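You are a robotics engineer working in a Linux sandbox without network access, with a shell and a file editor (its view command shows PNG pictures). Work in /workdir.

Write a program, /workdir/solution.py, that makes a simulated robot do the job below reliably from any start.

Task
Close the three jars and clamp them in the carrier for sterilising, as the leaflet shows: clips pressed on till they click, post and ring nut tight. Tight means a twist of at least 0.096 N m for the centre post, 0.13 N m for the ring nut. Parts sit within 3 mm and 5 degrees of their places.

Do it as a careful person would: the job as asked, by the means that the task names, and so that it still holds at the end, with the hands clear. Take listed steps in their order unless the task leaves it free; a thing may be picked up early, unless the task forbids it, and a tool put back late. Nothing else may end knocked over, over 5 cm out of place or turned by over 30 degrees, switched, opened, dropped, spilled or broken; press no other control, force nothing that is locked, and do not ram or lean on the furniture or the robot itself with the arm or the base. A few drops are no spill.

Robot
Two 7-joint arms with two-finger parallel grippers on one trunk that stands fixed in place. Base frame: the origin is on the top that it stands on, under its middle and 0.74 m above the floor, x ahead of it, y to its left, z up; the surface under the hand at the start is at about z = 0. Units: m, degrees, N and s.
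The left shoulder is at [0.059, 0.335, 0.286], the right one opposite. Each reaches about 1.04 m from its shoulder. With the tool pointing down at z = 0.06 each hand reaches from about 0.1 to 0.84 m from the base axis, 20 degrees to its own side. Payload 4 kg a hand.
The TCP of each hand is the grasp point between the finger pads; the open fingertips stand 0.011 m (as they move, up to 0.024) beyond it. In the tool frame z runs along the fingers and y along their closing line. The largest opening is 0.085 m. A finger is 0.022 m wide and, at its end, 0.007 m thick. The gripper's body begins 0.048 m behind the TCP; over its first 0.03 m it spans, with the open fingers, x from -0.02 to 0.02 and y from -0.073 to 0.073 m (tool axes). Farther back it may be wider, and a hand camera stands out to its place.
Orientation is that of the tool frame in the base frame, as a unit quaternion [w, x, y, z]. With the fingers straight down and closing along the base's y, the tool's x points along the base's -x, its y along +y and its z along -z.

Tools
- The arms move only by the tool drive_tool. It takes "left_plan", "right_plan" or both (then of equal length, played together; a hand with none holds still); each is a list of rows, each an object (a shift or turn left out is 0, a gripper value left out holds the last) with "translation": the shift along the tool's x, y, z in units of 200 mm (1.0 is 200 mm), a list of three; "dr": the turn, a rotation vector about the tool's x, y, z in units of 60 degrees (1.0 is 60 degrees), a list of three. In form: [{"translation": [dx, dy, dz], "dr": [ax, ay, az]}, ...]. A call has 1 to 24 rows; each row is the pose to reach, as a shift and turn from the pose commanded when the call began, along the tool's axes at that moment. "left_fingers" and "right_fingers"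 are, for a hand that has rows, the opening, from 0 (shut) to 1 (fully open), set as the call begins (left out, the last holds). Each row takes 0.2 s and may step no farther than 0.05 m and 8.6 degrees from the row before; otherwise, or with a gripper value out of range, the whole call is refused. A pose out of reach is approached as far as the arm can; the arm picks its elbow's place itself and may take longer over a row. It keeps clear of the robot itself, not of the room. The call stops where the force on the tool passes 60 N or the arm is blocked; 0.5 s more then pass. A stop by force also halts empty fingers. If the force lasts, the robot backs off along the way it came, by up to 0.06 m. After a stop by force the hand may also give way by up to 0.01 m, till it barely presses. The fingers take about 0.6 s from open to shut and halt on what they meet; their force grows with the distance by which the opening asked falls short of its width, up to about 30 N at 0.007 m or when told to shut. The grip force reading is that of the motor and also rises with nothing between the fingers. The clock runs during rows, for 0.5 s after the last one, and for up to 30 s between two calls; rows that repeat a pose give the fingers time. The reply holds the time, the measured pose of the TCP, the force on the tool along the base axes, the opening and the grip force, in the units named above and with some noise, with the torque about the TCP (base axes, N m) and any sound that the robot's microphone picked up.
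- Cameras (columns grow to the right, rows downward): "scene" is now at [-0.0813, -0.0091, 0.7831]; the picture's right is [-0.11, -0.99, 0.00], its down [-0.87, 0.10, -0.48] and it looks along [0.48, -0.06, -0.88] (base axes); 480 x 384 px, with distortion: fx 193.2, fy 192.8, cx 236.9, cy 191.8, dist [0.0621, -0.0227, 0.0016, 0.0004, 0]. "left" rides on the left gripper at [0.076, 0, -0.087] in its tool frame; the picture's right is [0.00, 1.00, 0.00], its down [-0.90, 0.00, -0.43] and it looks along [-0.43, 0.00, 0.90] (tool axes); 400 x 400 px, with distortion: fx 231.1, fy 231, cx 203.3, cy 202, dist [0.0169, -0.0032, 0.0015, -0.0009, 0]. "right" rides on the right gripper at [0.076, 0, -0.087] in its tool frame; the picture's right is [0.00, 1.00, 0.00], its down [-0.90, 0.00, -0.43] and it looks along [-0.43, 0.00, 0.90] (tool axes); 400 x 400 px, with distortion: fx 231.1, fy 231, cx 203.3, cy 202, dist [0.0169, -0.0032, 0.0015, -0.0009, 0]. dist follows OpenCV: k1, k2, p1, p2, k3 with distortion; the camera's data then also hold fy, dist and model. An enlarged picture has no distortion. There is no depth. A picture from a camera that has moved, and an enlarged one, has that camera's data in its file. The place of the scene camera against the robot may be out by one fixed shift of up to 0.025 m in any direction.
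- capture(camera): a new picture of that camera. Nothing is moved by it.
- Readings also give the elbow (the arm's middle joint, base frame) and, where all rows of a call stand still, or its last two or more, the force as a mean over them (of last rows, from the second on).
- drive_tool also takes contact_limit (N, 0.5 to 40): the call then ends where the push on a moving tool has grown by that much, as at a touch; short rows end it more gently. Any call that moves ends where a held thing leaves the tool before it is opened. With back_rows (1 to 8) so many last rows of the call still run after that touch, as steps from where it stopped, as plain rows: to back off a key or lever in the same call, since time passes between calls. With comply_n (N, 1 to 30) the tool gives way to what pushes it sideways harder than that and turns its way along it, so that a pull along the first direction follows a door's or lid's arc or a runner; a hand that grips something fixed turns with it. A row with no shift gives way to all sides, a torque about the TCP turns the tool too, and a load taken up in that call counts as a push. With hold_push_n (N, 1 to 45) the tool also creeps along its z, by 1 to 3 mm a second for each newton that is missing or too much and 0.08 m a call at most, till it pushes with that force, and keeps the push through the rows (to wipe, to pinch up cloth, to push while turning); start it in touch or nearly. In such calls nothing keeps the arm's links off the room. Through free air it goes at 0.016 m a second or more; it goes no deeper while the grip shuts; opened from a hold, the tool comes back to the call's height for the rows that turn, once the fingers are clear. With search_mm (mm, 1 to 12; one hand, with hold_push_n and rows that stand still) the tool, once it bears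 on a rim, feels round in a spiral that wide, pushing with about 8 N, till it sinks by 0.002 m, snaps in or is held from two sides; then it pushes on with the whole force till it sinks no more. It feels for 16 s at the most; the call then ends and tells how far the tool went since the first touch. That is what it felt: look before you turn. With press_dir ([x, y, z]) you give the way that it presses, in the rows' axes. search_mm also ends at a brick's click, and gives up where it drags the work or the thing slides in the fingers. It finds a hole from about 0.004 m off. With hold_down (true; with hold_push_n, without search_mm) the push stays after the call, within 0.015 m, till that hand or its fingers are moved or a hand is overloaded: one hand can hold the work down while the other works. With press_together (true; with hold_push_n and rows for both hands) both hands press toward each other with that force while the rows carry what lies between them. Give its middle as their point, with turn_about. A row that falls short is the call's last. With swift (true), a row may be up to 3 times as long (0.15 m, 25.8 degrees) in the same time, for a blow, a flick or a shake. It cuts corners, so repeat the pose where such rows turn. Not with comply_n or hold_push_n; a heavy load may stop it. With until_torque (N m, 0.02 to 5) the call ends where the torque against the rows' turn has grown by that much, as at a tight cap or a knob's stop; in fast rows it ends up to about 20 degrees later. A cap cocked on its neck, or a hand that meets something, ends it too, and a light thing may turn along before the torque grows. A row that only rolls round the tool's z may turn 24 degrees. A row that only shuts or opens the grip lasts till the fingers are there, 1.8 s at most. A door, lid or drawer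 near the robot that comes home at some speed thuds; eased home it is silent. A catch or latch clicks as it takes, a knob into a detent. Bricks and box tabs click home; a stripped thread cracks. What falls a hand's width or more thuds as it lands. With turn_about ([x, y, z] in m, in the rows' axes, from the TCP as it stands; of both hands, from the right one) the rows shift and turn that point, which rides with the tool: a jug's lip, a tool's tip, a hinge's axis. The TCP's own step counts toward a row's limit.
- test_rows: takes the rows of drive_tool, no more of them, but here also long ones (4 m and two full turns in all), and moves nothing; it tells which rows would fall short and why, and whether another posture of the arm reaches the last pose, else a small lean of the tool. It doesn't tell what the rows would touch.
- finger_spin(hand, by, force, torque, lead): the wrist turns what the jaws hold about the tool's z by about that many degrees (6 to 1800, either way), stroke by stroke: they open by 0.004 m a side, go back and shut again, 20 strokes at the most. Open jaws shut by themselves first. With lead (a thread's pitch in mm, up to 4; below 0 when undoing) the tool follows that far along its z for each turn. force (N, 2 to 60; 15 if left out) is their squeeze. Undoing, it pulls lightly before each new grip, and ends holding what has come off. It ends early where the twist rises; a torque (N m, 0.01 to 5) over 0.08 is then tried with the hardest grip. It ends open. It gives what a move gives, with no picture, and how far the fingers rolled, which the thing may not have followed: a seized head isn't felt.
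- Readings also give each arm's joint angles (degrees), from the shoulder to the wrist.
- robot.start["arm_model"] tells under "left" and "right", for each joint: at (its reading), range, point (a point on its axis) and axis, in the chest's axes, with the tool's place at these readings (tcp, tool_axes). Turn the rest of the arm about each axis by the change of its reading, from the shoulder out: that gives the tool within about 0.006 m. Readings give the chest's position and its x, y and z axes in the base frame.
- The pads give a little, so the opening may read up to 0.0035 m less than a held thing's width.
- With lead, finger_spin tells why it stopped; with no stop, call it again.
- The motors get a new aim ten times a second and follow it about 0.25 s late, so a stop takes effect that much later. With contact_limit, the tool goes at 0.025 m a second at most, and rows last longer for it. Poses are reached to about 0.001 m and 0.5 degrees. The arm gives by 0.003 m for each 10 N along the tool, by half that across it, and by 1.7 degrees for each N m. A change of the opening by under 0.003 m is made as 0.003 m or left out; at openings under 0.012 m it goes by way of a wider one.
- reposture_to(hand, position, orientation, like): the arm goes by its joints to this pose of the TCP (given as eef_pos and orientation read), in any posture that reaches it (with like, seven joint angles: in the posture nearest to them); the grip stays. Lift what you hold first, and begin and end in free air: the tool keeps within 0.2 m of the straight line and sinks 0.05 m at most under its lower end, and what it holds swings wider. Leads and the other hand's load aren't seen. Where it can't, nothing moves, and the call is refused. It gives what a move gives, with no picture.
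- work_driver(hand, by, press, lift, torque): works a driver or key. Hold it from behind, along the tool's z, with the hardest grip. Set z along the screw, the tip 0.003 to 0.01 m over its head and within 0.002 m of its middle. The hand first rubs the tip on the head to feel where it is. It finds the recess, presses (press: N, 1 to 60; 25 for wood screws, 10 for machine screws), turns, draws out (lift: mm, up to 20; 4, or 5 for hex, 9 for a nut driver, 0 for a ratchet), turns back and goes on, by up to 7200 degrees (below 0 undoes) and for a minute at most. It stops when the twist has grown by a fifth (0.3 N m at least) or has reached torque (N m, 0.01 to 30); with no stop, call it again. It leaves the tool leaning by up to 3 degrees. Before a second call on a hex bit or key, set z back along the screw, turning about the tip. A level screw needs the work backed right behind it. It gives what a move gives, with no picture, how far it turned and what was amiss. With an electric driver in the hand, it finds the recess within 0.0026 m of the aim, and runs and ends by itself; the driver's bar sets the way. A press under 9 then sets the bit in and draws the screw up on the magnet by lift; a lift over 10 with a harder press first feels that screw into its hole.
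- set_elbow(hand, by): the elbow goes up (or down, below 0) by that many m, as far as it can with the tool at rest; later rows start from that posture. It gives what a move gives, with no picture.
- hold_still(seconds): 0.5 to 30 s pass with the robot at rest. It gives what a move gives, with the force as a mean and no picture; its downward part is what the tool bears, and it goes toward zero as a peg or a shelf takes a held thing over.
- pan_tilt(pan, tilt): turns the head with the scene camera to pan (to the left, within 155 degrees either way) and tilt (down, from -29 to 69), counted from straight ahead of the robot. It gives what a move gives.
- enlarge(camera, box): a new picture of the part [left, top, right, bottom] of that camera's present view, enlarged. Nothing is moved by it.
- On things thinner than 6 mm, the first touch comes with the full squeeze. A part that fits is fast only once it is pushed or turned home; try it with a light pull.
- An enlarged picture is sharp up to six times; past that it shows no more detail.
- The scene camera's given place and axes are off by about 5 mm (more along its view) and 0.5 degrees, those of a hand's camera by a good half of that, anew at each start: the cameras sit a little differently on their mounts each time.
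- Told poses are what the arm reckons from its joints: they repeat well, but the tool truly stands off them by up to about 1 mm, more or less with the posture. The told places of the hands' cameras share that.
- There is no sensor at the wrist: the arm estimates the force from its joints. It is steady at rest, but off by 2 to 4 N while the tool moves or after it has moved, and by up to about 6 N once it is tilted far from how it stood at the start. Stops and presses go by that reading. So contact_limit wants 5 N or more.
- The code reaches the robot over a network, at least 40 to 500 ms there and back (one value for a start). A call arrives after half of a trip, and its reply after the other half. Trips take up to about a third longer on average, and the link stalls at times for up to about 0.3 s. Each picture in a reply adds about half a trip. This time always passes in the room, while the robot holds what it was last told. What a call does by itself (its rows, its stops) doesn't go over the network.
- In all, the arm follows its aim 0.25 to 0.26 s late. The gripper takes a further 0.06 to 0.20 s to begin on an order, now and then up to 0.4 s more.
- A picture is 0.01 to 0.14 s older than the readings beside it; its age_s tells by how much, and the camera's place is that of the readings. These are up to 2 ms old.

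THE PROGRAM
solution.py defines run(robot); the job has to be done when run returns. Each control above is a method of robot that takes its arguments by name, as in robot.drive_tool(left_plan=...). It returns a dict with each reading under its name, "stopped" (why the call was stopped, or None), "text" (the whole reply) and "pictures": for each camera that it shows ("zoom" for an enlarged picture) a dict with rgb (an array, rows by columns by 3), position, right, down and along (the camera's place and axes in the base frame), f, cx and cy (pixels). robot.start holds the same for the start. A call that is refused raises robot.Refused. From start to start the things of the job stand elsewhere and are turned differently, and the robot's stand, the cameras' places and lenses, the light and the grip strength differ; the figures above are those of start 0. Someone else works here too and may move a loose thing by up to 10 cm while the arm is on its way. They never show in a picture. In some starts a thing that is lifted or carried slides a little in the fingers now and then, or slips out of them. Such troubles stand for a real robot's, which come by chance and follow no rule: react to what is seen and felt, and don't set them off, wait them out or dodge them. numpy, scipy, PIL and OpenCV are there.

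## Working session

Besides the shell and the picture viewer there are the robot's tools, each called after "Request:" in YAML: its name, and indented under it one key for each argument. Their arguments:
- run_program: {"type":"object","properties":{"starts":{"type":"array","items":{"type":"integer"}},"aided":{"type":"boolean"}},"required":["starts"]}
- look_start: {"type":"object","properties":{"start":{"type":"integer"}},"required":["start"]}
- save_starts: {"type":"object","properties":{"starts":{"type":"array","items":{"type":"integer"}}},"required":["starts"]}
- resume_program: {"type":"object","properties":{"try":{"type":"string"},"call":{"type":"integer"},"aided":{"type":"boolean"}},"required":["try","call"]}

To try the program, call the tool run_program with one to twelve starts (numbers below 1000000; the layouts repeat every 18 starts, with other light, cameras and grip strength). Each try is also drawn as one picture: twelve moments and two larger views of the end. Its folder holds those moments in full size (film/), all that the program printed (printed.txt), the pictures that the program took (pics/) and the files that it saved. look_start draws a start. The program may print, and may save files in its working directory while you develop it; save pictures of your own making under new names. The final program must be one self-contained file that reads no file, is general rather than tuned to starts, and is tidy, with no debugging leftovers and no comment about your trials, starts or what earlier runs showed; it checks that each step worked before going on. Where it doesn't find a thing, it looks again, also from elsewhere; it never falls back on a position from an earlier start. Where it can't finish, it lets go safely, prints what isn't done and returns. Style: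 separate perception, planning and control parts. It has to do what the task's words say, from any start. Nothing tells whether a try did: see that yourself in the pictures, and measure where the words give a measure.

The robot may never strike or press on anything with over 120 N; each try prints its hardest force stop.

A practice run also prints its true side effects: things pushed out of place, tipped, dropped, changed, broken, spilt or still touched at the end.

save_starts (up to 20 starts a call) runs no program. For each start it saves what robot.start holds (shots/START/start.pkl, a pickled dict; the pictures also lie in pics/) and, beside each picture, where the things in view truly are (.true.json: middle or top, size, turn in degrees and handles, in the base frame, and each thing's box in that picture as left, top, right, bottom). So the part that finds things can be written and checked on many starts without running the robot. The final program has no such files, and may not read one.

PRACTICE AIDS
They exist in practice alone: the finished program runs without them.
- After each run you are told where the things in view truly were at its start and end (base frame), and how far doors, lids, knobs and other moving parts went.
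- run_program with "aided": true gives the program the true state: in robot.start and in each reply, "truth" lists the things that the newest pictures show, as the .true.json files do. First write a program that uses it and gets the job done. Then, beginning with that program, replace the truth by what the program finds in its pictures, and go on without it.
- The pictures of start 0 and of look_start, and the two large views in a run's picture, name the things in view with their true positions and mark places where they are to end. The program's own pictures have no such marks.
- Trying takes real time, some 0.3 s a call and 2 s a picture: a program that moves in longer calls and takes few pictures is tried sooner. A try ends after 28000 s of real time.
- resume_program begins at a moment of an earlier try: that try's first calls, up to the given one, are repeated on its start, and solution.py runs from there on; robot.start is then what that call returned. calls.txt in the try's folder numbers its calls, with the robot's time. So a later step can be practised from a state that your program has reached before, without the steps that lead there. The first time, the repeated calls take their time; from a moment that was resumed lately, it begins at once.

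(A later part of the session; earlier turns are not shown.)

Request:
run_program:
  starts: [61,70,22,98,99,100,101,102,103,104,105,107]
  aided: true

```text
start 61: the program ran to its end; ended at 1867 s after 933 calls; force stops 0; side effects: none; picture: runs/030_start61/film.png
truly, at the start (base frame, m): little coulis jar middle [0.221, 0.144, 0.05], turned 83.0 degrees; rubber seal middle [0.219, 0.235, 0.019], turned -90.0 degrees; glass lid middle [0.163, -0.253, 0.017], turned 122.0 degrees; little coulis jar middle [0.315, 0.13, 0.05], turned -90.0 degrees; rubber seal middle [0.315, 0.235, 0.019], turned -90.0 degrees; glass lid middle [0.315, -0.24, 0.018], turned -90.0 degrees; little coulis jar middle [0.449, 0.111, 0.05], turned -157.0 degrees; rubber seal middle [0.411, 0.235, 0.019], turned -90.0 degrees; glass lid middle [0.411, -0.24, 0.018], turned -90.0 degrees; three-armed holder middle [0.228, -0.13, 0.018], turned 90.0 degrees; spring clip middle [0.254, -0.41, 0.017], turned -32.0 degrees; spring clip middle [0.315, -0.345, 0.03], turned -90.0 degrees; spring clip middle [0.378, -0.341, 0.017], turned -169.0 degrees; centre post middle [0.205, 0.015, 0.072], turned -90.0 degrees; ring nut middle [0.167, 0.057, 0.014], turned 69.0 degrees; jar carrier leaflet middle [0.58, -0.22, 0.133], turned -90.0 degrees
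truly, at the end (base frame, m): little coulis jar middle [0.381, -0.108, 0.059], turned 13.0 degrees; rubber seal middle [0.408, 0.022, 0.038], turned -40.0 degrees; glass lid middle [0.162, -0.253, 0.017], turned 122.0 degrees; little coulis jar middle [0.297, -0.059, 0.059], turned -76.0 degrees; rubber seal middle [0.335, 0.202, 0.016], turned 35.0 degrees; glass lid middle [0.315, -0.24, 0.018], turned -90.0 degrees; little coulis jar middle [0.384, -0.023, 0.054], turned -175.0 degrees; rubber seal middle [0.447, 0.024, 0.011], turned 15.0 degrees; glass lid middle [0.411, -0.24, 0.018], turned -90.0 degrees; three-armed holder middle [0.228, -0.13, 0.018], turned 90.0 degrees; spring clip middle [0.253, -0.411, 0.016], turned -31.0 degrees; spring clip middle [0.315, -0.345, 0.03], turned -90.0 degrees; spring clip middle [0.378, -0.341, 0.017], turned -169.0 degrees; centre post middle [0.353, -0.059, 0.087], turned -160.0 degrees; ring nut middle [0.167, 0.057, 0.014], turned 69.0 degrees; jar carrier work board middle [0.315, -0.055, 0.012], turned -90.0 degrees
[347|636s] survey board (314.6,-54.7,0.0|y-0.1 t0.0) missing [] cpu 117.7
[373|816s] tighten 1423 693! 1! 0! True
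[397|850s] SLID jar [-0.2 -0.   1.1] [ 0.2 -0.  -0. ]
Setback: the jar is not where it was.
[501|1014s] !! drive_tool stopped in row 18 (left hand): the held thing left the tool; the commanded pose is now the measured 
Setback: the left arm was stopped: stopped in row 18 (left hand): the held thing left the tool; the commanded pose is now the measured one.
[544|1102s] !! reposture_to stopped (left hand): the held thing left the tool; the commanded pose is now the measured one
Setback: the left arm was stopped: stopped (left hand): the held thing left the tool; the commanded pose is now the measured one.
[575|1155s] !! REFUSED reposture_to was refused: it found no way there; nothing moved
Setback: the seal does not lie as it should.
Setback: the seal does not lie as it should.
[933|1866s] ~~~^^^^^^^^^^^^^^^^^^^^^^^^^^^^^^^^^^^^^^^^^^^^
  File "solution.py", line 34, in persist
    return step(*arguments)
  File "solution.py", line 2618, in next_move
    return self.planner.next_move(seat)
           ~~~~~~~~~~~~~~~~~~~~~~^^^^^^
  File "solution.py", line 2733, in outer
    try: r=inner(self,*a,**k)
           ~~~~~^^^^^^^^^^^^^
  File "solution.py", line 1766, in next_move
    raise Unreachable(f"no {seat.kind.name} can be reached")
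<run_path>.Unreachable: no seal can be reached

[933|1866s] END real 47 min cpu 5 min rss 374 MB

start 70: the program ran to its end; ended at 2103 s after 1177 calls; force stops 0; side effects: none; picture: runs/030_start70/film.png
truly, at the start (base frame, m): little coulis jar middle [0.164, 0.023, 0.03], turned 110.0 degrees; rubber seal middle [0.269, 0.235, 0.019], turned -90.0 degrees; glass lid middle [0.269, -0.24, 0.018], turned -90.0 degrees; little coulis jar middle [0.355, 0.124, 0.05], turned 126.0 degrees; rubber seal middle [0.365, 0.235, 0.019], turned -90.0 degrees; glass lid middle [0.365, -0.24, 0.018], turned -90.0 degrees; little coulis jar middle [0.578, 0.098, 0.03], turned -100.0 degrees; rubber seal middle [0.461, 0.235, 0.019], turned -90.0 degrees; glass lid middle [0.461, -0.24, 0.018], turned -90.0 degrees; three-armed holder middle [0.278, -0.13, 0.018], turned 90.0 degrees; spring clip middle [0.271, -0.326, 0.017], turned -81.0 degrees; spring clip middle [0.302, -0.393, 0.017], turned -12.0 degrees; spring clip middle [0.469, -0.372, 0.017], turned 96.0 degrees; centre post middle [0.255, 0.015, 0.072], turned -90.0 degrees; ring nut middle [0.201, -0.032, 0.012], turned 1.0 degrees; jar carrier leaflet middle [0.63, -0.22, 0.133], turned -90.0 degrees
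truly, at the end (base frame, m): little coulis jar middle [0.432, -0.103, 0.059], turned 180.0 degrees; rubber seal middle [0.434, -0.107, 0.091], turned 28.0 degrees; glass lid middle [0.432, -0.103, 0.1], turned -139.0 degrees; little coulis jar middle [0.433, -0.006, 0.059], turned 100.0 degrees; rubber seal middle [0.345, -0.054, 0.091], turned -91.0 degrees; glass lid middle [0.348, -0.054, 0.1], turned -74.0 degrees; little coulis jar middle [0.349, -0.054, 0.059], turned 21.0 degrees; rubber seal middle [0.435, -0.003, 0.091], turned 149.0 degrees; glass lid middle [0.433, -0.006, 0.1], turned -46.0 degrees; three-armed holder middle [0.411, -0.066, 0.131], turned 30.0 degrees; spring clip middle [0.349, -0.054, 0.102], turned 90.0 degrees; spring clip middle [0.432, -0.103, 0.102], turned 89.0 degrees; spring clip middle [0.433, -0.006, 0.102], turned 88.0 degrees; centre post middle [0.404, -0.055, 0.087], turned -108.0 degrees; ring nut middle [0.404, -0.055, 0.166], turned 114.0 degrees; little blue t-shirt middle [0.486, 0.433, 0.035], its own corners (two of the hem, then the upper outer ends) [[0.411, 0.435, 0.002], [0.477, 0.44, 0.001], [0.539, 0.342, 0.001], [0.428, 0.515, 0.001]], the middle of its top edge [0.575, 0.41, 0.002], 21% lying open
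[251|400s] survey board (365.0,-55.1,0.0|y-0.0 t0.0) missing [] cpu 80.5
[277|564s] tighten 1450 720! 2! 1! True
[1168|2092s] tighten 2172 11! 1! 2! True
[1177|2103s] END real 67 min cpu 6 min rss 371 MB

start 22: the program ran to its end; ended at 2645 s after 1300 calls; force stops 0; side effects: jar carrier clip1 is still touched; picture: runs/030_start22/film.png
truly, at the start (base frame, m): little coulis jar middle [0.169, 0.14, 0.05], turned 122.0 degrees; rubber seal middle [0.219, 0.235, 0.019], turned -90.0 degrees; glass lid middle [0.23, -0.262, 0.018], turned 78.0 degrees; little coulis jar middle [0.343, 0.112, 0.05], turned 148.0 degrees; rubber seal middle [0.315, 0.235, 0.019], turned -90.0 degrees; glass lid middle [0.315, -0.24, 0.018], turned -90.0 degrees; little coulis jar middle [0.445, 0.116, 0.05], turned -44.0 degrees; rubber seal middle [0.411, 0.235, 0.019], turned -90.0 degrees; glass lid middle [0.411, -0.24, 0.018], turned -90.0 degrees; three-armed holder middle [0.228, -0.13, 0.018], turned 90.0 degrees; spring clip middle [0.244, -0.412, 0.016], turned 31.0 degrees; spring clip middle [0.315, -0.345, 0.03], turned -90.0 degrees; spring clip middle [0.449, -0.358, 0.017], turned -88.0 degrees; centre post middle [0.205, 0.015, 0.072], turned -90.0 degrees; ring nut middle [0.155, -0.036, 0.015], turned -90.0 degrees; little blue t-shirt middle [0.436, 0.433, 0.035], its own corners (two of the hem, then the upper outer ends) [[0.361, 0.434, 0.002], [0.427, 0.44, 0.001], [0.489, 0.341, 0.001], [0.378, 0.515, 0.001]], the middle of its top edge [0.526, 0.41, 0.002], 21% lying open
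truly, at the end (base frame, m): little coulis jar middle [0.396, -0.099, 0.055], turned -60.0 degrees; rubber seal middle [0.425, -0.089, 0.066], turned -66.0 degrees; glass lid middle [0.433, -0.085, 0.064], turned -62.0 degrees; little coulis jar middle [0.521, 0.056, 0.029], turned 12.0 degrees; rubber seal middle [0.296, -0.055, 0.091], turned -90.0 degrees; glass lid middle [0.299, -0.054, 0.1], turned -91.0 degrees; little coulis jar middle [0.299, -0.055, 0.059], turned -44.0 degrees; rubber seal middle [0.519, 0.089, 0.034], turned 9.0 degrees; three-armed holder middle [0.228, -0.13, 0.018], turned 90.0 degrees; spring clip middle [0.387, -0.106, 0.094], turned -89.0 degrees; spring clip middle [0.516, 0.099, 0.031], turned 6.0 degrees; spring clip middle [0.299, -0.055, 0.102], turned 90.0 degrees; centre post middle [0.356, -0.055, 0.087], turned -92.0 degrees; ring nut middle [0.155, -0.036, 0.015], turned -90.0 degrees; carrier base middle [0.356, -0.055, 0.025], turned -90.0 degrees; jar carrier work board middle [0.315, -0.055, 0.012], turned -90.0 degrees
[358|760s] survey board (315.8,-55.2,-0.0|y-0.0 t0.0) missing [] cpu 117.9
[385|937s] tighten 1412 682! 2! 2! True
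Setback: the jar is not where it was.
[782|1664s] SLID clip [ 0.9  0.1 -1.7] [0.6 0.  0.4]
Setback: the clip does not click.
[974|2061s] SLID clip [-0.  -0.2 -3. ] [ 1.9 -0.1 -0.1]
Setback: the clip does not click.
[1029|2162s] SLID clip [-1.6  0.3 -1.6] [-6.8 -0.4 -0.3]
Setback: the clip finds nothing to rest on.
Setback: the clip finds nothing to rest on.
Setback: the clip finds nothing to rest on.
Setback: the clip finds nothing to rest on.
Setback: the clip finds nothing to rest on.
Setback: the clip finds nothing to rest on.
Setback: the clip finds nothing to rest on.
[1300|2644s] all('hold_still',seconds=0.5)
  File "solution.py", line 2638, in fill
    self.make(persist(self.next_move, seat, tries=self.DEAD_ENDS))
    ~~~~~~~~~^^^^^^^^^^^^^^^^^^^^^^^^^^^^^^^^^^^^^^^^^^^^^^^^^^^^^
  File "solution.py", line 2634, in make
    self.handler.clear_hand(move.arm)
    ~~~~~~~~~~~~~~~~~~~~~~~^^^^^^^^^^
  File "solution.py", line 2780, in clear
    if D.setbacks>globals().get('LIMIT',9): raise Enough()
                                            ^^^^^^^^^^^^^^
<run_path>.Enough

[1300|2644s] END real 73 min cpu 5 min rss 373 MB

start 98: the program ran to its end; ended at 2020 s after 1134 calls; force stops 0; side effects: none; picture: runs/030_start98/film.png
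truly, at the start (base frame, m): little coulis jar middle [0.247, 0.101, 0.05], turned -137.0 degrees; rubber seal middle [0.269, 0.235, 0.019], turned -90.0 degrees; glass lid middle [0.258, -0.31, 0.018], turned 102.0 degrees; little coulis jar middle [0.374, 0.112, 0.05], turned -137.0 degrees; rubber seal middle [0.365, 0.235, 0.019], turned -90.0 degrees; glass lid middle [0.365, -0.24, 0.018], turned -90.0 degrees; little coulis jar middle [0.58, 0.104, 0.03], turned 94.0 degrees; rubber seal middle [0.461, 0.235, 0.019], turned -90.0 degrees; glass lid middle [0.461, -0.24, 0.018], turned -90.0 degrees; three-armed holder middle [0.202, -0.137, 0.016], turned -49.0 degrees; spring clip middle [0.301, -0.408, 0.017], turned -176.0 degrees; spring clip middle [0.346, -0.372, 0.017], turned 19.0 degrees; spring clip middle [0.47, -0.392, 0.017], turned 165.0 degrees; centre post middle [0.255, 0.015, 0.072], turned -90.0 degrees; ring nut middle [0.208, 0.019, 0.014], turned 152.0 degrees; blue hand towel middle [0.208, -0.487, 0.585], its own corners [[0.335, -0.486, 0.433], [0.093, -0.484, 0.441], [0.072, -0.489, 0.456], [0.343, -0.496, 0.461]], 6% lying open
truly, at the end (base frame, m): little coulis jar middle [0.35, -0.055, 0.059], turned 168.0 degrees; rubber seal middle [0.436, -0.106, 0.091], turned 29.0 degrees; glass lid middle [0.435, -0.104, 0.1], turned 58.0 degrees; little coulis jar middle [0.434, -0.006, 0.059], turned -130.0 degrees; rubber seal middle [0.346, -0.055, 0.091], turned -90.0 degrees; glass lid middle [0.35, -0.055, 0.1], turned -58.0 degrees; little coulis jar middle [0.434, -0.103, 0.059], turned 24.0 degrees; rubber seal middle [0.436, -0.003, 0.091], turned 151.0 degrees; glass lid middle [0.434, -0.007, 0.1], turned -24.0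 degrees; three-armed holder middle [0.391, -0.055, 0.131], turned -90.0 degrees; spring clip middle [0.35, -0.055, 0.102], turned 90.0 degrees; spring clip middle [0.434, -0.103, 0.102], turned 90.0 degrees; spring clip middle [0.434, -0.006, 0.102], turned -91.0 degrees; centre post middle [0.405, -0.055, 0.087], turned -94.0 degrees; ring nut middle [0.405, -0.055, 0.166], turned 52.0 degrees; little blue t-shirt middle [0.486, 0.433, 0.035], its own corners (two of the hem, then the upper outer ends) [[0.411, 0.434, 0.002], [0.477, 0.44, 0.001], [0.539, 0.341, 0.001], [0.428, 0.515, 0.001]], the middle of its top edge [0.576, 0.41, 0.002], 21% lying open
[267|463s] survey board (364.6,-55.1,0.0|y0.2 t0.0) missing [] cpu 85.0
[292|625s] tighten 1415 685! 2! 1! True
Setback: the hand met something on its way to the seal.
Setback: the clip is not where it was.
[1127|2010s] tighten 2179 45! 1! 1! True
[1134|2020s] END real 60 min cpu 4 min rss 374 MB

start 99: the program ran to its end; ended at 3202 s after 1807 calls; force stops 1, the hardest at 60 N; side effects: none; picture: runs/030_start99/film.png
truly, at the start (base frame, m): little coulis jar middle [0.221, 0.101, 0.05], turned -81.0 degrees; rubber seal middle [0.269, 0.235, 0.019], turned -90.0 degrees; glass lid middle [0.253, -0.253, 0.018], turned -123.0 degrees; little coulis jar middle [0.361, 0.15, 0.05], turned 84.0 degrees; rubber seal middle [0.365, 0.235, 0.019], turned -90.0 degrees; glass lid middle [0.365, -0.24, 0.018], turned -90.0 degrees; little coulis jar middle [0.495, 0.093, 0.05], turned -5.0 degrees; rubber seal middle [0.461, 0.235, 0.019], turned -90.0 degrees; glass lid middle [0.452, -0.212, 0.018], turned 6.0 degrees; three-armed holder middle [0.278, -0.13, 0.018], turned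 90.0 degrees; spring clip middle [0.3, -0.397, 0.017], turned -34.0 degrees; spring clip middle [0.225, -0.386, 0.017], turned 147.0 degrees; spring clip middle [0.383, -0.33, 0.017], turned 171.0 degrees; centre post middle [0.255, 0.015, 0.072], turned -90.0 degrees; ring nut middle [0.223, -0.031, 0.014], turned 102.0 degrees; jar carrier leaflet middle [0.639, -0.215, 0.133], turned -89.0 degrees
truly, at the end (base frame, m): little coulis jar middle [0.434, -0.104, 0.059], turned 23.0 degrees; rubber seal middle [0.436, -0.107, 0.091], turned 32.0 degrees; glass lid middle [0.435, -0.105, 0.1], turned -74.0 degrees; little coulis jar middle [0.365, -0.328, 0.05], turned -83.0 degrees; rubber seal middle [0.367, -0.325, 0.082], turned 145.0 degrees; glass lid middle [0.364, -0.327, 0.091], turned -158.0 degrees; little coulis jar middle [0.433, -0.006, 0.059], turned -7.0 degrees; rubber seal middle [0.435, -0.003, 0.091], turned 152.0 degrees; glass lid middle [0.433, -0.007, 0.1], turned 31.0 degrees; three-armed holder middle [0.278, -0.13, 0.018], turned 90.0 degrees; spring clip middle [0.3, -0.397, 0.017], turned -34.0 degrees; spring clip middle [0.365, -0.328, 0.093], turned -35.0 degrees; spring clip middle [0.433, -0.006, 0.102], turned 91.0 degrees; centre post middle [0.405, -0.055, 0.087], turned -125.0 degrees; ring nut middle [0.223, -0.031, 0.014], turned 103.0 degrees; carrier base middle [0.405, -0.055, 0.025], turned -89.0 degrees
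[226|351s] survey board (365.2,-55.1,0.0|y0.0 t0.0) missing [] cpu 77.9
[253|546s] tighten 1451 61! 2! 2! True
Setback: the clip does not click.
[695|1154s] SLID clip [ 0.7 -0.  -2.8] [1.9 0.2 0.5]
[699|1161s] !! drive_tool stopped in row 5 (right hand): the force on the tool passed its limit at 60 N (the readings are from
Setback: the clip is not where it was.
Setback: the clip is not where it was.
Setback: the hand met something on its way to the clip.
Setback: the clip is not where it was.
[1391|2454s] !! REFUSED reposture_to was refused: it found no way there; nothing moved
[1445|2548s] !! drive_tool stopped in row 16 (right hand): the held thing left the tool; the commanded pose is now the measured
Setback: the right arm was stopped: stopped in row 16 (right hand): the held thing left the tool; the commanded pose is now the measured one.
[1807|3202s] e(path[:rows])["stopped"]):
                            ~~~~~~~~~~^^^^^^^^^^^^^
  File "solution.py", line 1844, in drive
    reply = self.link.call("drive_tool", **options)
  File "solution.py", line 2684, in call
    if D.t>globals().get('SIM_LIMIT',3200) or time.time()-D.t0>60*globals().get('REAL_LIMIT',110): raise Enough('out of time')
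                                                                                                   ^^^^^^^^^^^^^^^^^^^^^^^^^^^
<run_path>.Enough: out of time

[1807|3202s] END real 83 min cpu 14 min rss 374 MB

start 100: the program ran to its end; ended at 1919 s after 974 calls; force stops 0; side effects: none; picture: runs/030_start100/film.png
truly, at the start (base frame, m): little coulis jar middle [0.238, 0.113, 0.05], turned -149.0 degrees; rubber seal middle [0.269, 0.235, 0.019], turned -90.0 degrees; glass lid middle [0.314, -0.393, 0.018], turned -179.0 degrees; little coulis jar middle [0.375, 0.11, 0.05], turned 121.0 degrees; rubber seal middle [0.365, 0.235, 0.019], turned -90.0 degrees; glass lid middle [0.365, -0.24, 0.018], turned -90.0 degrees; little coulis jar middle [0.477, 0.098, 0.05], turned 119.0 degrees; rubber seal middle [0.461, 0.235, 0.019], turned -90.0 degrees; glass lid middle [0.451, -0.209, 0.018], turned 12.0 degrees; three-armed holder middle [0.278, -0.13, 0.018], turned 90.0 degrees; spring clip middle [0.21, -0.347, 0.016], turned 148.0 degrees; spring clip middle [0.307, -0.302, 0.017], turned -166.0 degrees; spring clip middle [0.421, -0.309, 0.017], turned 159.0 degrees; centre post middle [0.255, 0.015, 0.072], turned -90.0 degrees; ring nut middle [0.269, -0.03, 0.02], turned -81.0 degrees; jar carrier leaflet middle [0.63, -0.22, 0.133], turned -90.0 degrees
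truly, at the end (base frame, m): little coulis jar middle [0.433, -0.104, 0.059], turned -60.0 degrees; rubber seal middle [0.435, -0.107, 0.091], turned 31.0 degrees; glass lid middle [0.432, -0.104, 0.1], turned 106.0 degrees; little coulis jar middle [0.349, -0.055, 0.059], turned 109.0 degrees; rubber seal middle [0.346, -0.055, 0.091], turned -91.0 degrees; glass lid middle [0.349, -0.056, 0.1], turned -74.0 degrees; little coulis jar middle [0.433, -0.006, 0.059], turned 121.0 degrees; rubber seal middle [0.435, -0.003, 0.091], turned 149.0 degrees; glass lid middle [0.432, -0.006, 0.1], turned 54.0 degrees; three-armed holder middle [0.41, -0.044, 0.131], turned 150.0 degrees; spring clip middle [0.433, -0.104, 0.102], turned 89.0 degrees; spring clip middle [0.349, -0.055, 0.102], turned 89.0 degrees; spring clip middle [0.433, -0.006, 0.102], turned 89.0 degrees; centre post middle [0.405, -0.055, 0.087], turned -125.0 degrees; ring nut middle [0.405, -0.055, 0.166], turned 72.0 degrees; little blue t-shirt middle [0.486, 0.433, 0.035], its own corners (two of the hem, then the upper outer ends) [[0.411, 0.434, 0.002], [0.477, 0.44, 0.001], [0.539, 0.341, 0.001], [0.428, 0.515, 0.001]], the middle of its top edge [0.576, 0.41, 0.002], 21% lying open
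[251|457s] survey board (364.9,-55.5,0.0|y-0.1 t0.0) missing [] cpu 83.6
[277|628s] tighten 1412 682! 2! 0! True
[968|1909s] tighten 2169 43! 4! 1! True
[974|1919s] END real 59 min cpu 3 min rss 369 MB

start 101: the program ran to its end; ended at 1994 s after 1105 calls; force stops 0; side effects: none; picture: runs/030_start101/film.png
truly, at the start (base frame, m): little coulis jar middle [0.269, 0.1, 0.05], turned 22.0 degrees; rubber seal middle [0.269, 0.235, 0.019], turned -90.0 degrees; glass lid middle [0.269, -0.24, 0.018], turned -90.0 degrees; little coulis jar middle [0.365, 0.13, 0.05], turned -90.0 degrees; rubber seal middle [0.365, 0.235, 0.019], turned -90.0 degrees; glass lid middle [0.365, -0.24, 0.018], turned -90.0 degrees; little coulis jar middle [0.58, 0.099, 0.03], turned 83.0 degrees; rubber seal middle [0.461, 0.235, 0.019], turned -90.0 degrees; glass lid middle [0.449, -0.214, 0.018], turned 87.0 degrees; three-armed holder middle [0.278, -0.13, 0.018], turned 90.0 degrees; spring clip middle [0.23, -0.323, 0.017], turned -58.0 degrees; spring clip middle [0.335, -0.363, 0.017], turned -25.0 degrees; spring clip middle [0.46, -0.391, 0.017], turned -143.0 degrees; centre post middle [0.255, 0.015, 0.072], turned -90.0 degrees; ring nut middle [0.25, -0.045, 0.037], turned -90.0 degrees; jar carrier leaflet middle [0.63, -0.22, 0.133], turned -90.0 degrees
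truly, at the end (base frame, m): little coulis jar middle [0.35, -0.056, 0.059], turned 0.0 degrees; rubber seal middle [0.436, -0.107, 0.091], turned 30.0 degrees; glass lid middle [0.434, -0.104, 0.1], turned -145.0 degrees; little coulis jar middle [0.434, -0.007, 0.059], turned -98.0 degrees; rubber seal middle [0.346, -0.056, 0.091], turned -89.0 degrees; glass lid middle [0.351, -0.055, 0.1], turned -38.0 degrees; little coulis jar middle [0.434, -0.104, 0.059], turned 52.0 degrees; rubber seal middle [0.436, -0.003, 0.091], turned 150.0 degrees; glass lid middle [0.434, -0.006, 0.1], turned 146.0 degrees; three-armed holder middle [0.412, -0.066, 0.131], turned 31.0 degrees; spring clip middle [0.434, -0.104, 0.102], turned 91.0 degrees; spring clip middle [0.35, -0.056, 0.102], turned 91.0 degrees; spring clip middle [0.434, -0.007, 0.102], turned -89.0 degrees; centre post middle [0.405, -0.055, 0.087], turned -125.0 degrees; ring nut middle [0.405, -0.055, 0.166], turned -149.0 degrees; little blue t-shirt middle [0.486, 0.433, 0.035], its own corners (two of the hem, then the upper outer ends) [[0.411, 0.434, 0.002], [0.477, 0.44, 0.001], [0.539, 0.341, 0.001], [0.428, 0.515, 0.001]], the middle of its top edge [0.576, 0.41, 0.002], 21% lying open
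[230|402s] survey board (365.2,-54.9,-0.0|y-0.1 t0.0) missing [] cpu 84.6
[255|575s] tighten 1414 684! 2! 2! True
Setback: the hand met something on its way to the jar.
[1098|1986s] tighten 2181 13! 46! 4! 1! True
[1105|1994s] END real 62 min cpu 5 min rss 374 MB

start 102: the program ran to its end; ended at 1904 s after 1048 calls; force stops 0; side effects: none; picture: runs/030_start102/film.png
truly, at the start (base frame, m): little coulis jar middle [0.268, 0.109, 0.05], turned -52.0 degrees; rubber seal middle [0.269, 0.235, 0.019], turned -90.0 degrees; glass lid middle [0.208, -0.278, 0.016], turned -13.0 degrees; little coulis jar middle [0.365, 0.13, 0.05], turned -90.0 degrees; rubber seal middle [0.365, 0.235, 0.019], turned -90.0 degrees; glass lid middle [0.365, -0.24, 0.018], turned -90.0 degrees; little coulis jar middle [0.499, 0.119, 0.05], turned -74.0 degrees; rubber seal middle [0.461, 0.235, 0.019], turned -90.0 degrees; glass lid middle [0.461, -0.24, 0.018], turned -90.0 degrees; three-armed holder middle [0.223, -0.158, 0.02], turned 97.0 degrees; spring clip middle [0.244, -0.407, 0.017], turned 163.0 degrees; spring clip middle [0.331, -0.367, 0.017], turned 28.0 degrees; spring clip middle [0.481, -0.298, 0.017], turned 171.0 degrees; centre post middle [0.255, 0.015, 0.072], turned -90.0 degrees; ring nut middle [0.25, -0.045, 0.037], turned -90.0 degrees; jar carrier leaflet middle [0.634, -0.224, 0.133], turned -90.0 degrees
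truly, at the end (base frame, m): little coulis jar middle [0.435, -0.104, 0.059], turned 27.0 degrees; rubber seal middle [0.437, -0.108, 0.091], turned 30.0 degrees; glass lid middle [0.436, -0.104, 0.1], turned -81.0 degrees; little coulis jar middle [0.351, -0.056, 0.059], turned -102.0 degrees; rubber seal middle [0.348, -0.055, 0.091], turned -91.0 degrees; glass lid middle [0.352, -0.055, 0.1], turned -51.0 degrees; little coulis jar middle [0.435, -0.006, 0.059], turned -75.0 degrees; rubber seal middle [0.437, -0.003, 0.091], turned 150.0 degrees; glass lid middle [0.435, -0.006, 0.1], turned -8.0 degrees; three-armed holder middle [0.413, -0.067, 0.131], turned 30.0 degrees; spring clip middle [0.435, -0.006, 0.102], turned -90.0 degrees; spring clip middle [0.435, -0.104, 0.102], turned 90.0 degrees; spring clip middle [0.351, -0.056, 0.102], turned 90.0 degrees; centre post middle [0.406, -0.055, 0.087], turned -157.0 degrees; ring nut middle [0.406, -0.055, 0.166], turned -166.0 degrees; little blue t-shirt middle [0.486, 0.433, 0.035], its own corners (two of the hem, then the upper outer ends) [[0.411, 0.435, 0.002], [0.477, 0.44, 0.001], [0.539, 0.342, 0.001], [0.428, 0.515, 0.001]], the middle of its top edge [0.575, 0.41, 0.002], 21% lying open
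[257|436s] survey board (365.2,-55.3,0.0|y-0.0 t0.0) missing [] cpu 92.9
[283|615s] tighten 1455 2! 1! 0! True
Setback: the lid does not come down on its seal.
[576|1044s] SLID lid [-2.1 -0.1  1.9] [-0.2  0.5 -0. ]
[580|1053s] !! REFUSED reposture_to was refused: it found no way there; nothing moved
[581|1053s] !! REFUSED reposture_to was refused: it found no way there; nothing moved
[827|1457s] SLID clip [ 4.8 -0.   5.6] [13.8 -0.6  0.2]
[838|1482s] SLID clip [-0.4  0.1  0.9] [ 4.5  0.  -0.2]
[906|1594s] SLID holder [ 0.2  0.  -0. ] [-0.7  0.5 -0.2]
[1041|1896s] tighten 2185 44! 33! 2! 1! True
[1048|1904s] END real 61 min cpu 4 min rss 369 MB

start 103: the program ran to its end; ended at 890 s after 499 calls; force stops 0; side effects: none; picture: runs/030_start103/film.png
truly, at the start (base frame, m): little coulis jar middle [0.226, 0.087, 0.05], turned -144.0 degrees; rubber seal middle [0.269, 0.235, 0.019], turned -90.0 degrees; glass lid middle [0.269, -0.24, 0.018], turned -90.0 degrees; little coulis jar middle [0.336, 0.126, 0.05], turned -114.0 degrees; rubber seal middle [0.365, 0.235, 0.019], turned -90.0 degrees; glass lid middle [0.365, -0.24, 0.018], turned -90.0 degrees; little coulis jar middle [0.428, 0.116, 0.05], turned -13.0 degrees; rubber seal middle [0.461, 0.235, 0.019], turned -90.0 degrees; glass lid middle [0.461, -0.24, 0.018], turned -90.0 degrees; three-armed holder middle [0.278, -0.13, 0.018], turned 90.0 degrees; spring clip middle [0.285, -0.398, 0.017], turned 82.0 degrees; spring clip middle [0.331, -0.301, 0.017], turned -5.0 degrees; spring clip middle [0.426, -0.391, 0.017], turned 157.0 degrees; centre post middle [0.255, 0.015, 0.072], turned -90.0 degrees; ring nut middle [0.25, -0.045, 0.037], turned -90.0 degrees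; jar carrier leaflet middle [0.63, -0.22, 0.133], turned -90.0 degrees
truly, at the end (base frame, m): little coulis jar middle [0.435, -0.104, 0.059], turned -50.0 degrees; rubber seal middle [0.436, -0.003, 0.091], turned 151.0 degrees; little coulis jar middle [0.35, -0.056, 0.059], turned -135.0 degrees; rubber seal middle [0.346, -0.056, 0.091], turned -89.0 degrees; glass lid middle [0.365, -0.24, 0.018], turned -90.0 degrees; little coulis jar middle [0.434, -0.006, 0.059], turned -40.0 degrees; rubber seal middle [0.442, 0.227, 0.016], turned -39.0 degrees; glass lid middle [0.461, -0.24, 0.018], turned -90.0 degrees; three-armed holder middle [0.278, -0.13, 0.018], turned 90.0 degrees; spring clip middle [0.285, -0.398, 0.017], turned 82.0 degrees; spring clip middle [0.331, -0.301, 0.017], turned -5.0 degrees; spring clip middle [0.426, -0.391, 0.017], turned 157.0 degrees; centre post middle [0.405, -0.055, 0.087], turned -122.0 degrees; ring nut middle [0.25, -0.045, 0.037], turned -90.0 degrees; carrier base middle [0.405, -0.055, 0.025], turned -90.0 degrees; jar carrier work board middle [0.365, -0.055, 0.012], turned -90.0 degrees
[235|396s] survey board (364.6,-55.7,-0.0|y-0.1 t0.0) missing [] cpu 86.4
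[260|558s] tighten 1415 685! 2! 2! True
[362|682s] !! drive_tool stopped in row 6 (left hand): the held thing left the tool; the commanded pose is now the measured o
Setback: the left arm was stopped: stopped in row 6 (left hand): the held thing left the tool; the commanded pose is now the measured one.
[499|890s] ~~~^^^^^^^^^^^^^^^^^^^^^^^^^^^^^^^^^^^^^^^^^^^^
  File "solution.py", line 34, in persist
    return step(*arguments)
  File "solution.py", line 2618, in next_move
    return self.planner.next_move(seat)
           ~~~~~~~~~~~~~~~~~~~~~~^^^^^^
  File "solution.py", line 2733, in outer
    try: r=inner(self,*a,**k)
           ~~~~~^^^^^^^^^^^^^
  File "solution.py", line 1766, in next_move
    raise Unreachable(f"no {seat.kind.name} can be reached")
<run_path>.Unreachable: no seal can be reached

[499|890s] END real 25 min cpu 2 min rss 371 MB

start 104: the program ran to its end; ended at 1759 s after 1046 calls; force stops 0; side effects: none; picture: runs/030_start104/film.png
truly, at the start (base frame, m): little coulis jar middle [0.233, 0.102, 0.05], turned 156.0 degrees; rubber seal middle [0.269, 0.235, 0.019], turned -90.0 degrees; glass lid middle [0.217, -0.303, 0.018], turned 168.0 degrees; little coulis jar middle [0.373, 0.101, 0.05], turned -104.0 degrees; rubber seal middle [0.365, 0.235, 0.019], turned -90.0 degrees; glass lid middle [0.365, -0.24, 0.018], turned -90.0 degrees; little coulis jar middle [0.489, 0.116, 0.05], turned 149.0 degrees; rubber seal middle [0.461, 0.235, 0.019], turned -90.0 degrees; glass lid middle [0.45, -0.261, 0.018], turned -2.0 degrees; three-armed holder middle [0.278, -0.13, 0.018], turned 90.0 degrees; spring clip middle [0.327, -0.396, 0.017], turned 81.0 degrees; spring clip middle [0.213, -0.402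, 0.017], turned 121.0 degrees; spring clip middle [0.422, -0.41, 0.017], turned 157.0 degrees; centre post middle [0.255, 0.015, 0.072], turned -90.0 degrees; ring nut middle [0.351, -0.316, 0.02], turned 22.0 degrees; carrier base middle [0.405, -0.055, 0.025], turned -90.0 degrees
truly, at the end (base frame, m): little coulis jar middle [0.433, -0.103, 0.059], turned -105.0 degrees; rubber seal middle [0.435, -0.106, 0.091], turned 32.0 degrees; glass lid middle [0.433, -0.102, 0.1], turned 96.0 degrees; little coulis jar middle [0.349, -0.054, 0.059], turned -119.0 degrees; rubber seal middle [0.346, -0.054, 0.091], turned -90.0 degrees; glass lid middle [0.349, -0.053, 0.1], turned -66.0 degrees; little coulis jar middle [0.433, -0.007, 0.059], turned 116.0 degrees; rubber seal middle [0.435, -0.003, 0.091], turned 151.0 degrees; glass lid middle [0.434, -0.006, 0.1], turned 67.0 degrees; three-armed holder middle [0.411, -0.044, 0.131], turned 150.0 degrees; spring clip middle [0.433, -0.103, 0.102], turned 90.0 degrees; spring clip middle [0.433, -0.007, 0.102], turned -90.0 degrees; spring clip middle [0.349, -0.054, 0.102], turned -89.0 degrees; centre post middle [0.405, -0.055, 0.087], turned -129.0 degrees; ring nut middle [0.405, -0.055, 0.166], turned 114.0 degrees; little blue t-shirt middle [0.486, 0.433, 0.035], its own corners (two of the hem, then the upper outer ends) [[0.411, 0.434, 0.002], [0.477, 0.44, 0.001], [0.539, 0.341, 0.001], [0.428, 0.515, 0.001]], the middle of its top edge [0.576, 0.41, 0.002], 21% lying open
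[239|392s] survey board (364.3,-55.4,0.0|y0.1 t0.0) missing [] cpu 82.7
[265|563s] tighten 1417 687! 0! 1! True
[559|941s] SLID lid [-0.2 -0.1 -0.3] [-0.1 -0.6 -0. ]
[804|1301s] SLID holder [-0.2 -0.1  0.9] [-0.3  1.   0. ]
Setback: the carrier is not where it was.
[1037|1748s] tighten 2174 12! 0! 2! True
[1046|1759s] END real 55 min cpu 4 min rss 369 MB

start 105: the program ran to its end; ended at 2552 s after 1309 calls; force stops 0; side effects: none; picture: runs/030_start105/film.png
truly, at the start (base frame, m): little coulis jar middle [0.097, 0.122, 0.029], turned 100.0 degrees; rubber seal middle [0.219, 0.235, 0.019], turned -90.0 degrees; glass lid middle [0.219, -0.24, 0.018], turned -90.0 degrees; little coulis jar middle [0.299, 0.113, 0.05], turned -135.0 degrees; rubber seal middle [0.315, 0.235, 0.019], turned -90.0 degrees; glass lid middle [0.315, -0.24, 0.018], turned -90.0 degrees; little coulis jar middle [0.447, 0.145, 0.05], turned 156.0 degrees; rubber seal middle [0.411, 0.235, 0.019], turned -90.0 degrees; glass lid middle [0.411, -0.24, 0.018], turned -90.0 degrees; three-armed holder middle [0.228, -0.13, 0.018], turned 90.0 degrees; spring clip middle [0.176, -0.34, 0.017], turned 180.0 degrees; spring clip middle [0.316, -0.41, 0.017], turned 36.0 degrees; spring clip middle [0.442, -0.335, 0.017], turned -116.0 degrees; centre post middle [0.205, 0.015, 0.072], turned -90.0 degrees; ring nut middle [0.2, -0.045, 0.037], turned -90.0 degrees; jar carrier leaflet middle [0.58, -0.22, 0.133], turned -90.0 degrees
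truly, at the end (base frame, m): little coulis jar middle [0.384, -0.103, 0.059], turned -124.0 degrees; rubber seal middle [0.386, -0.107, 0.091], turned 28.0 degrees; glass lid middle [0.384, -0.103, 0.1], turned -150.0 degrees; little coulis jar middle [0.3, -0.054, 0.059], turned -145.0 degrees; rubber seal middle [0.297, -0.054, 0.091], turned -91.0 degrees; glass lid middle [0.3, -0.055, 0.1], turned -40.0 degrees; little coulis jar middle [0.385, -0.006, 0.059], turned 115.0 degrees; rubber seal middle [0.387, -0.002, 0.091], turned 149.0 degrees; glass lid middle [0.385, -0.006, 0.1], turned 29.0 degrees; three-armed holder middle [0.363, -0.043, 0.131], turned 151.0 degrees; spring clip middle [0.385, -0.006, 0.102], turned 90.0 degrees; spring clip middle [0.384, -0.103, 0.102], turned -91.0 degrees; spring clip middle [0.3, -0.054, 0.102], turned 90.0 degrees; centre post middle [0.356, -0.054, 0.087], turned -93.0 degrees; ring nut middle [0.356, -0.054, 0.166], turned -73.0 degrees; little blue t-shirt middle [0.436, 0.433, 0.035], its own corners (two of the hem, then the upper outer ends) [[0.361, 0.435, 0.002], [0.427, 0.44, 0.001], [0.489, 0.342, 0.001], [0.378, 0.515, 0.001]], the middle of its top edge [0.525, 0.41, 0.002], 21% lying open
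[423|850s] survey board (315.0,-55.3,0.0|y-0.1 t0.0) missing [] cpu 205.7
[450|1019s] tighten 1413 683! 1! 1! True
Setback: the jar is not where it was.
[555|1178s] !! drive_tool stopped in row 8 (left hand): the held thing left the tool; the commanded pose is now the measured o
Setback: the left arm was stopped: stopped in row 8 (left hand): the held thing left the tool; the commanded pose is now the measured one.
[818|1612s] !! drive_tool stopped in row 5 (right hand): the held thing left the tool; the commanded pose is now the measured 
Setback: the right arm was stopped: stopped in row 5 (right hand): the held thing left the tool; the commanded pose is now the measured one.
Setback: there is no free way for the right arm.
Setback: there is no free way for the right arm.
[1003|1934s] !! REFUSED reposture_to was refused: it found no way there; nothing moved
[1303|2543s] tighten 2182 51! 1! 3! True
[1309|2552s] END real 73 min cpu 6 min rss 374 MB

start 107: the program ran to its end; ended at 2197 s after 1187 calls; force stops 0; side effects: none; picture: runs/030_start107/film.png
truly, at the start (base frame, m): little coulis jar middle [0.218, 0.145, 0.05], turned -122.0 degrees; rubber seal middle [0.269, 0.235, 0.019], turned -90.0 degrees; glass lid middle [0.227, -0.239, 0.018], turned 85.0 degrees; little coulis jar middle [0.372, 0.113, 0.05], turned -37.0 degrees; rubber seal middle [0.365, 0.235, 0.019], turned -90.0 degrees; glass lid middle [0.425, -0.205, 0.018], turned 160.0 degrees; little coulis jar middle [0.584, 0.128, 0.03], turned -106.0 degrees; rubber seal middle [0.461, 0.235, 0.019], turned -90.0 degrees; glass lid middle [0.455, -0.29, 0.018], turned -1.0 degrees; three-armed holder middle [0.278, -0.13, 0.018], turned 90.0 degrees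; spring clip middle [0.27, -0.415, 0.014], turned 12.0 degrees; spring clip middle [0.326, -0.358, 0.017], turned 96.0 degrees; spring clip middle [0.424, -0.387, 0.017], turned -109.0 degrees; centre post middle [0.255, 0.015, 0.072], turned -90.0 degrees; ring nut middle [0.218, 0.017, 0.014], turned 66.0 degrees; carrier base middle [0.405, -0.055, 0.025], turned -90.0 degrees
truly, at the end (base frame, m): little coulis jar middle [0.349, -0.053, 0.059], turned 173.0 degrees; rubber seal middle [0.435, -0.107, 0.091], turned 30.0 degrees; glass lid middle [0.433, -0.103, 0.1], turned 45.0 degrees; little coulis jar middle [0.434, -0.005, 0.059], turned -59.0 degrees; rubber seal middle [0.346, -0.053, 0.091], turned -89.0 degrees; glass lid middle [0.433, -0.005, 0.1], turned -177.0 degrees; little coulis jar middle [0.434, -0.103, 0.059], turned 99.0 degrees; rubber seal middle [0.436, -0.002, 0.091], turned 150.0 degrees; glass lid middle [0.349, -0.053, 0.1], turned 51.0 degrees; three-armed holder middle [0.412, -0.042, 0.131], turned 151.0 degrees; spring clip middle [0.434, -0.103, 0.102], turned -90.0 degrees; spring clip middle [0.434, -0.005, 0.102], turned 90.0 degrees; spring clip middle [0.349, -0.053, 0.102], turned 90.0 degrees; centre post middle [0.405, -0.054, 0.087], turned -91.0 degrees; ring nut middle [0.405, -0.054, 0.166], turned -138.0 degrees; little blue t-shirt middle [0.486, 0.433, 0.035], its own corners (two of the hem, then the upper outer ends) [[0.411, 0.435, 0.002], [0.477, 0.44, 0.001], [0.539, 0.342, 0.001], [0.428, 0.515, 0.001]], the middle of its top edge [0.575, 0.41, 0.002], 21% lying open
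[362|649s] survey board (364.6,-54.6,-0.0|y-0.0 t0.0) missing [] cpu 152.2
[387|814s] tighten 1415 685! 1! 1! True
Setback: the jar is not where it was.
[713|1321s] SLID lid [0.1 0.  1.6] [0.1 0.3 0. ]
Setback: there is no free way for the left arm.
[1077|1920s] SLID nut [0.5 0.  2. ] [ 3.6  0.6 -0.5]
[1179|2186s] tighten 2168 38! 3! 1! True
[1187|2197s] END real 66 min cpu 5 min rss 371 MB
```

```bash
cd /workdir && cat tools/lg.sh; grep -n "does not click\|CLEAR HAND" runs/030_start99/log.txt | head -4 | cut -c1-150; grep -n "CLEAR HAND" runs/030_start22/log.txt | head -4 | cut -c1-150
```

```text
#!/bin/bash
# lg.sh RUN FROM TO [width]: the log between two calls, compact
awk -v a=$2 -v b=$3 '{split($0,x,/[\[|]/); if (x[2]>=a && x[2]<=b) print}' /workdir/runs/$1/log.txt | sed -E "s/ +/ /g; s/\[ /[/g; s/'//g; s/stopped in row ([0-9]+) \((left|right) hand\): /STOP\1 /; s/the force on the tool changed by as much as was asked.*/touch]/; s/; the commanded pose.*//; s/\[?joints allow a turn[^]]*\]?\]?//; s/contact_limit/cl/" | cut -c1-${4:-170}
680:[692|1152s] CLEAR HAND <run_path>.Setback: the clip does not click
1024:[1074|1853s] CLEAR HAND <run_path>.Setback: the clip is not where it was
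1040:[1090|1901s] CLEAR HAND <run_path>.Setback: the clip is not where it was
1064:[1114|1968s] CLEAR HAND <run_path>.Setback: the hand met something on its way to the clip
345:[400|964s] CLEAR HAND <run_path>.Setback: the jar is not where it was
981:[971|2058s] CLEAR HAND <run_path>.Setback: the clip does not click
1040:[1026|2158s] CLEAR HAND <run_path>.Setback: the clip does not click
1083:[1065|2227s] CLEAR HAND <run_path>.Setback: the clip finds nothing to rest on
```

```bash
cd /workdir; ls; ./build.sh; wc -l solution.py src/*; cat build.sh
```

```text
build.sh
dev
pics
runs
shots
solution.py
src
start0
tools
v
  2670 solution.py
    36 src/00_head.py
   229 src/10_geometry.py
    94 src/20_parts.py
   114 src/30_picture.py
   129 src/32_fit.py
   223 src/34_search.py
   108 src/40_kin.py
   418 src/42_space.py
    52 src/44_views.py
   103 src/46_grips.py
   262 src/48_moves.py
   223 src/50_arm.py
   330 src/60_lookout.py
   153 src/70_handler.py
   184 src/80_job.py
    12 src/90_run.py
  5340 total
#!/bin/bash
# build.sh [experiment file [state.pkl]]: without one, the final program
cd /workdir
if [ -n "$1" ]; then cat $(ls src/*.py | grep -v 90_) dev/dbg.py "$1" > solution.py; else cat src/*.py > solution.py; fi
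if [ -n "$2" ]; then echo "BLOB='$(base64 -w0 $2)'" >> solution.py; fi
python3 -m py_compile solution.py && rm -rf __pycache__
```

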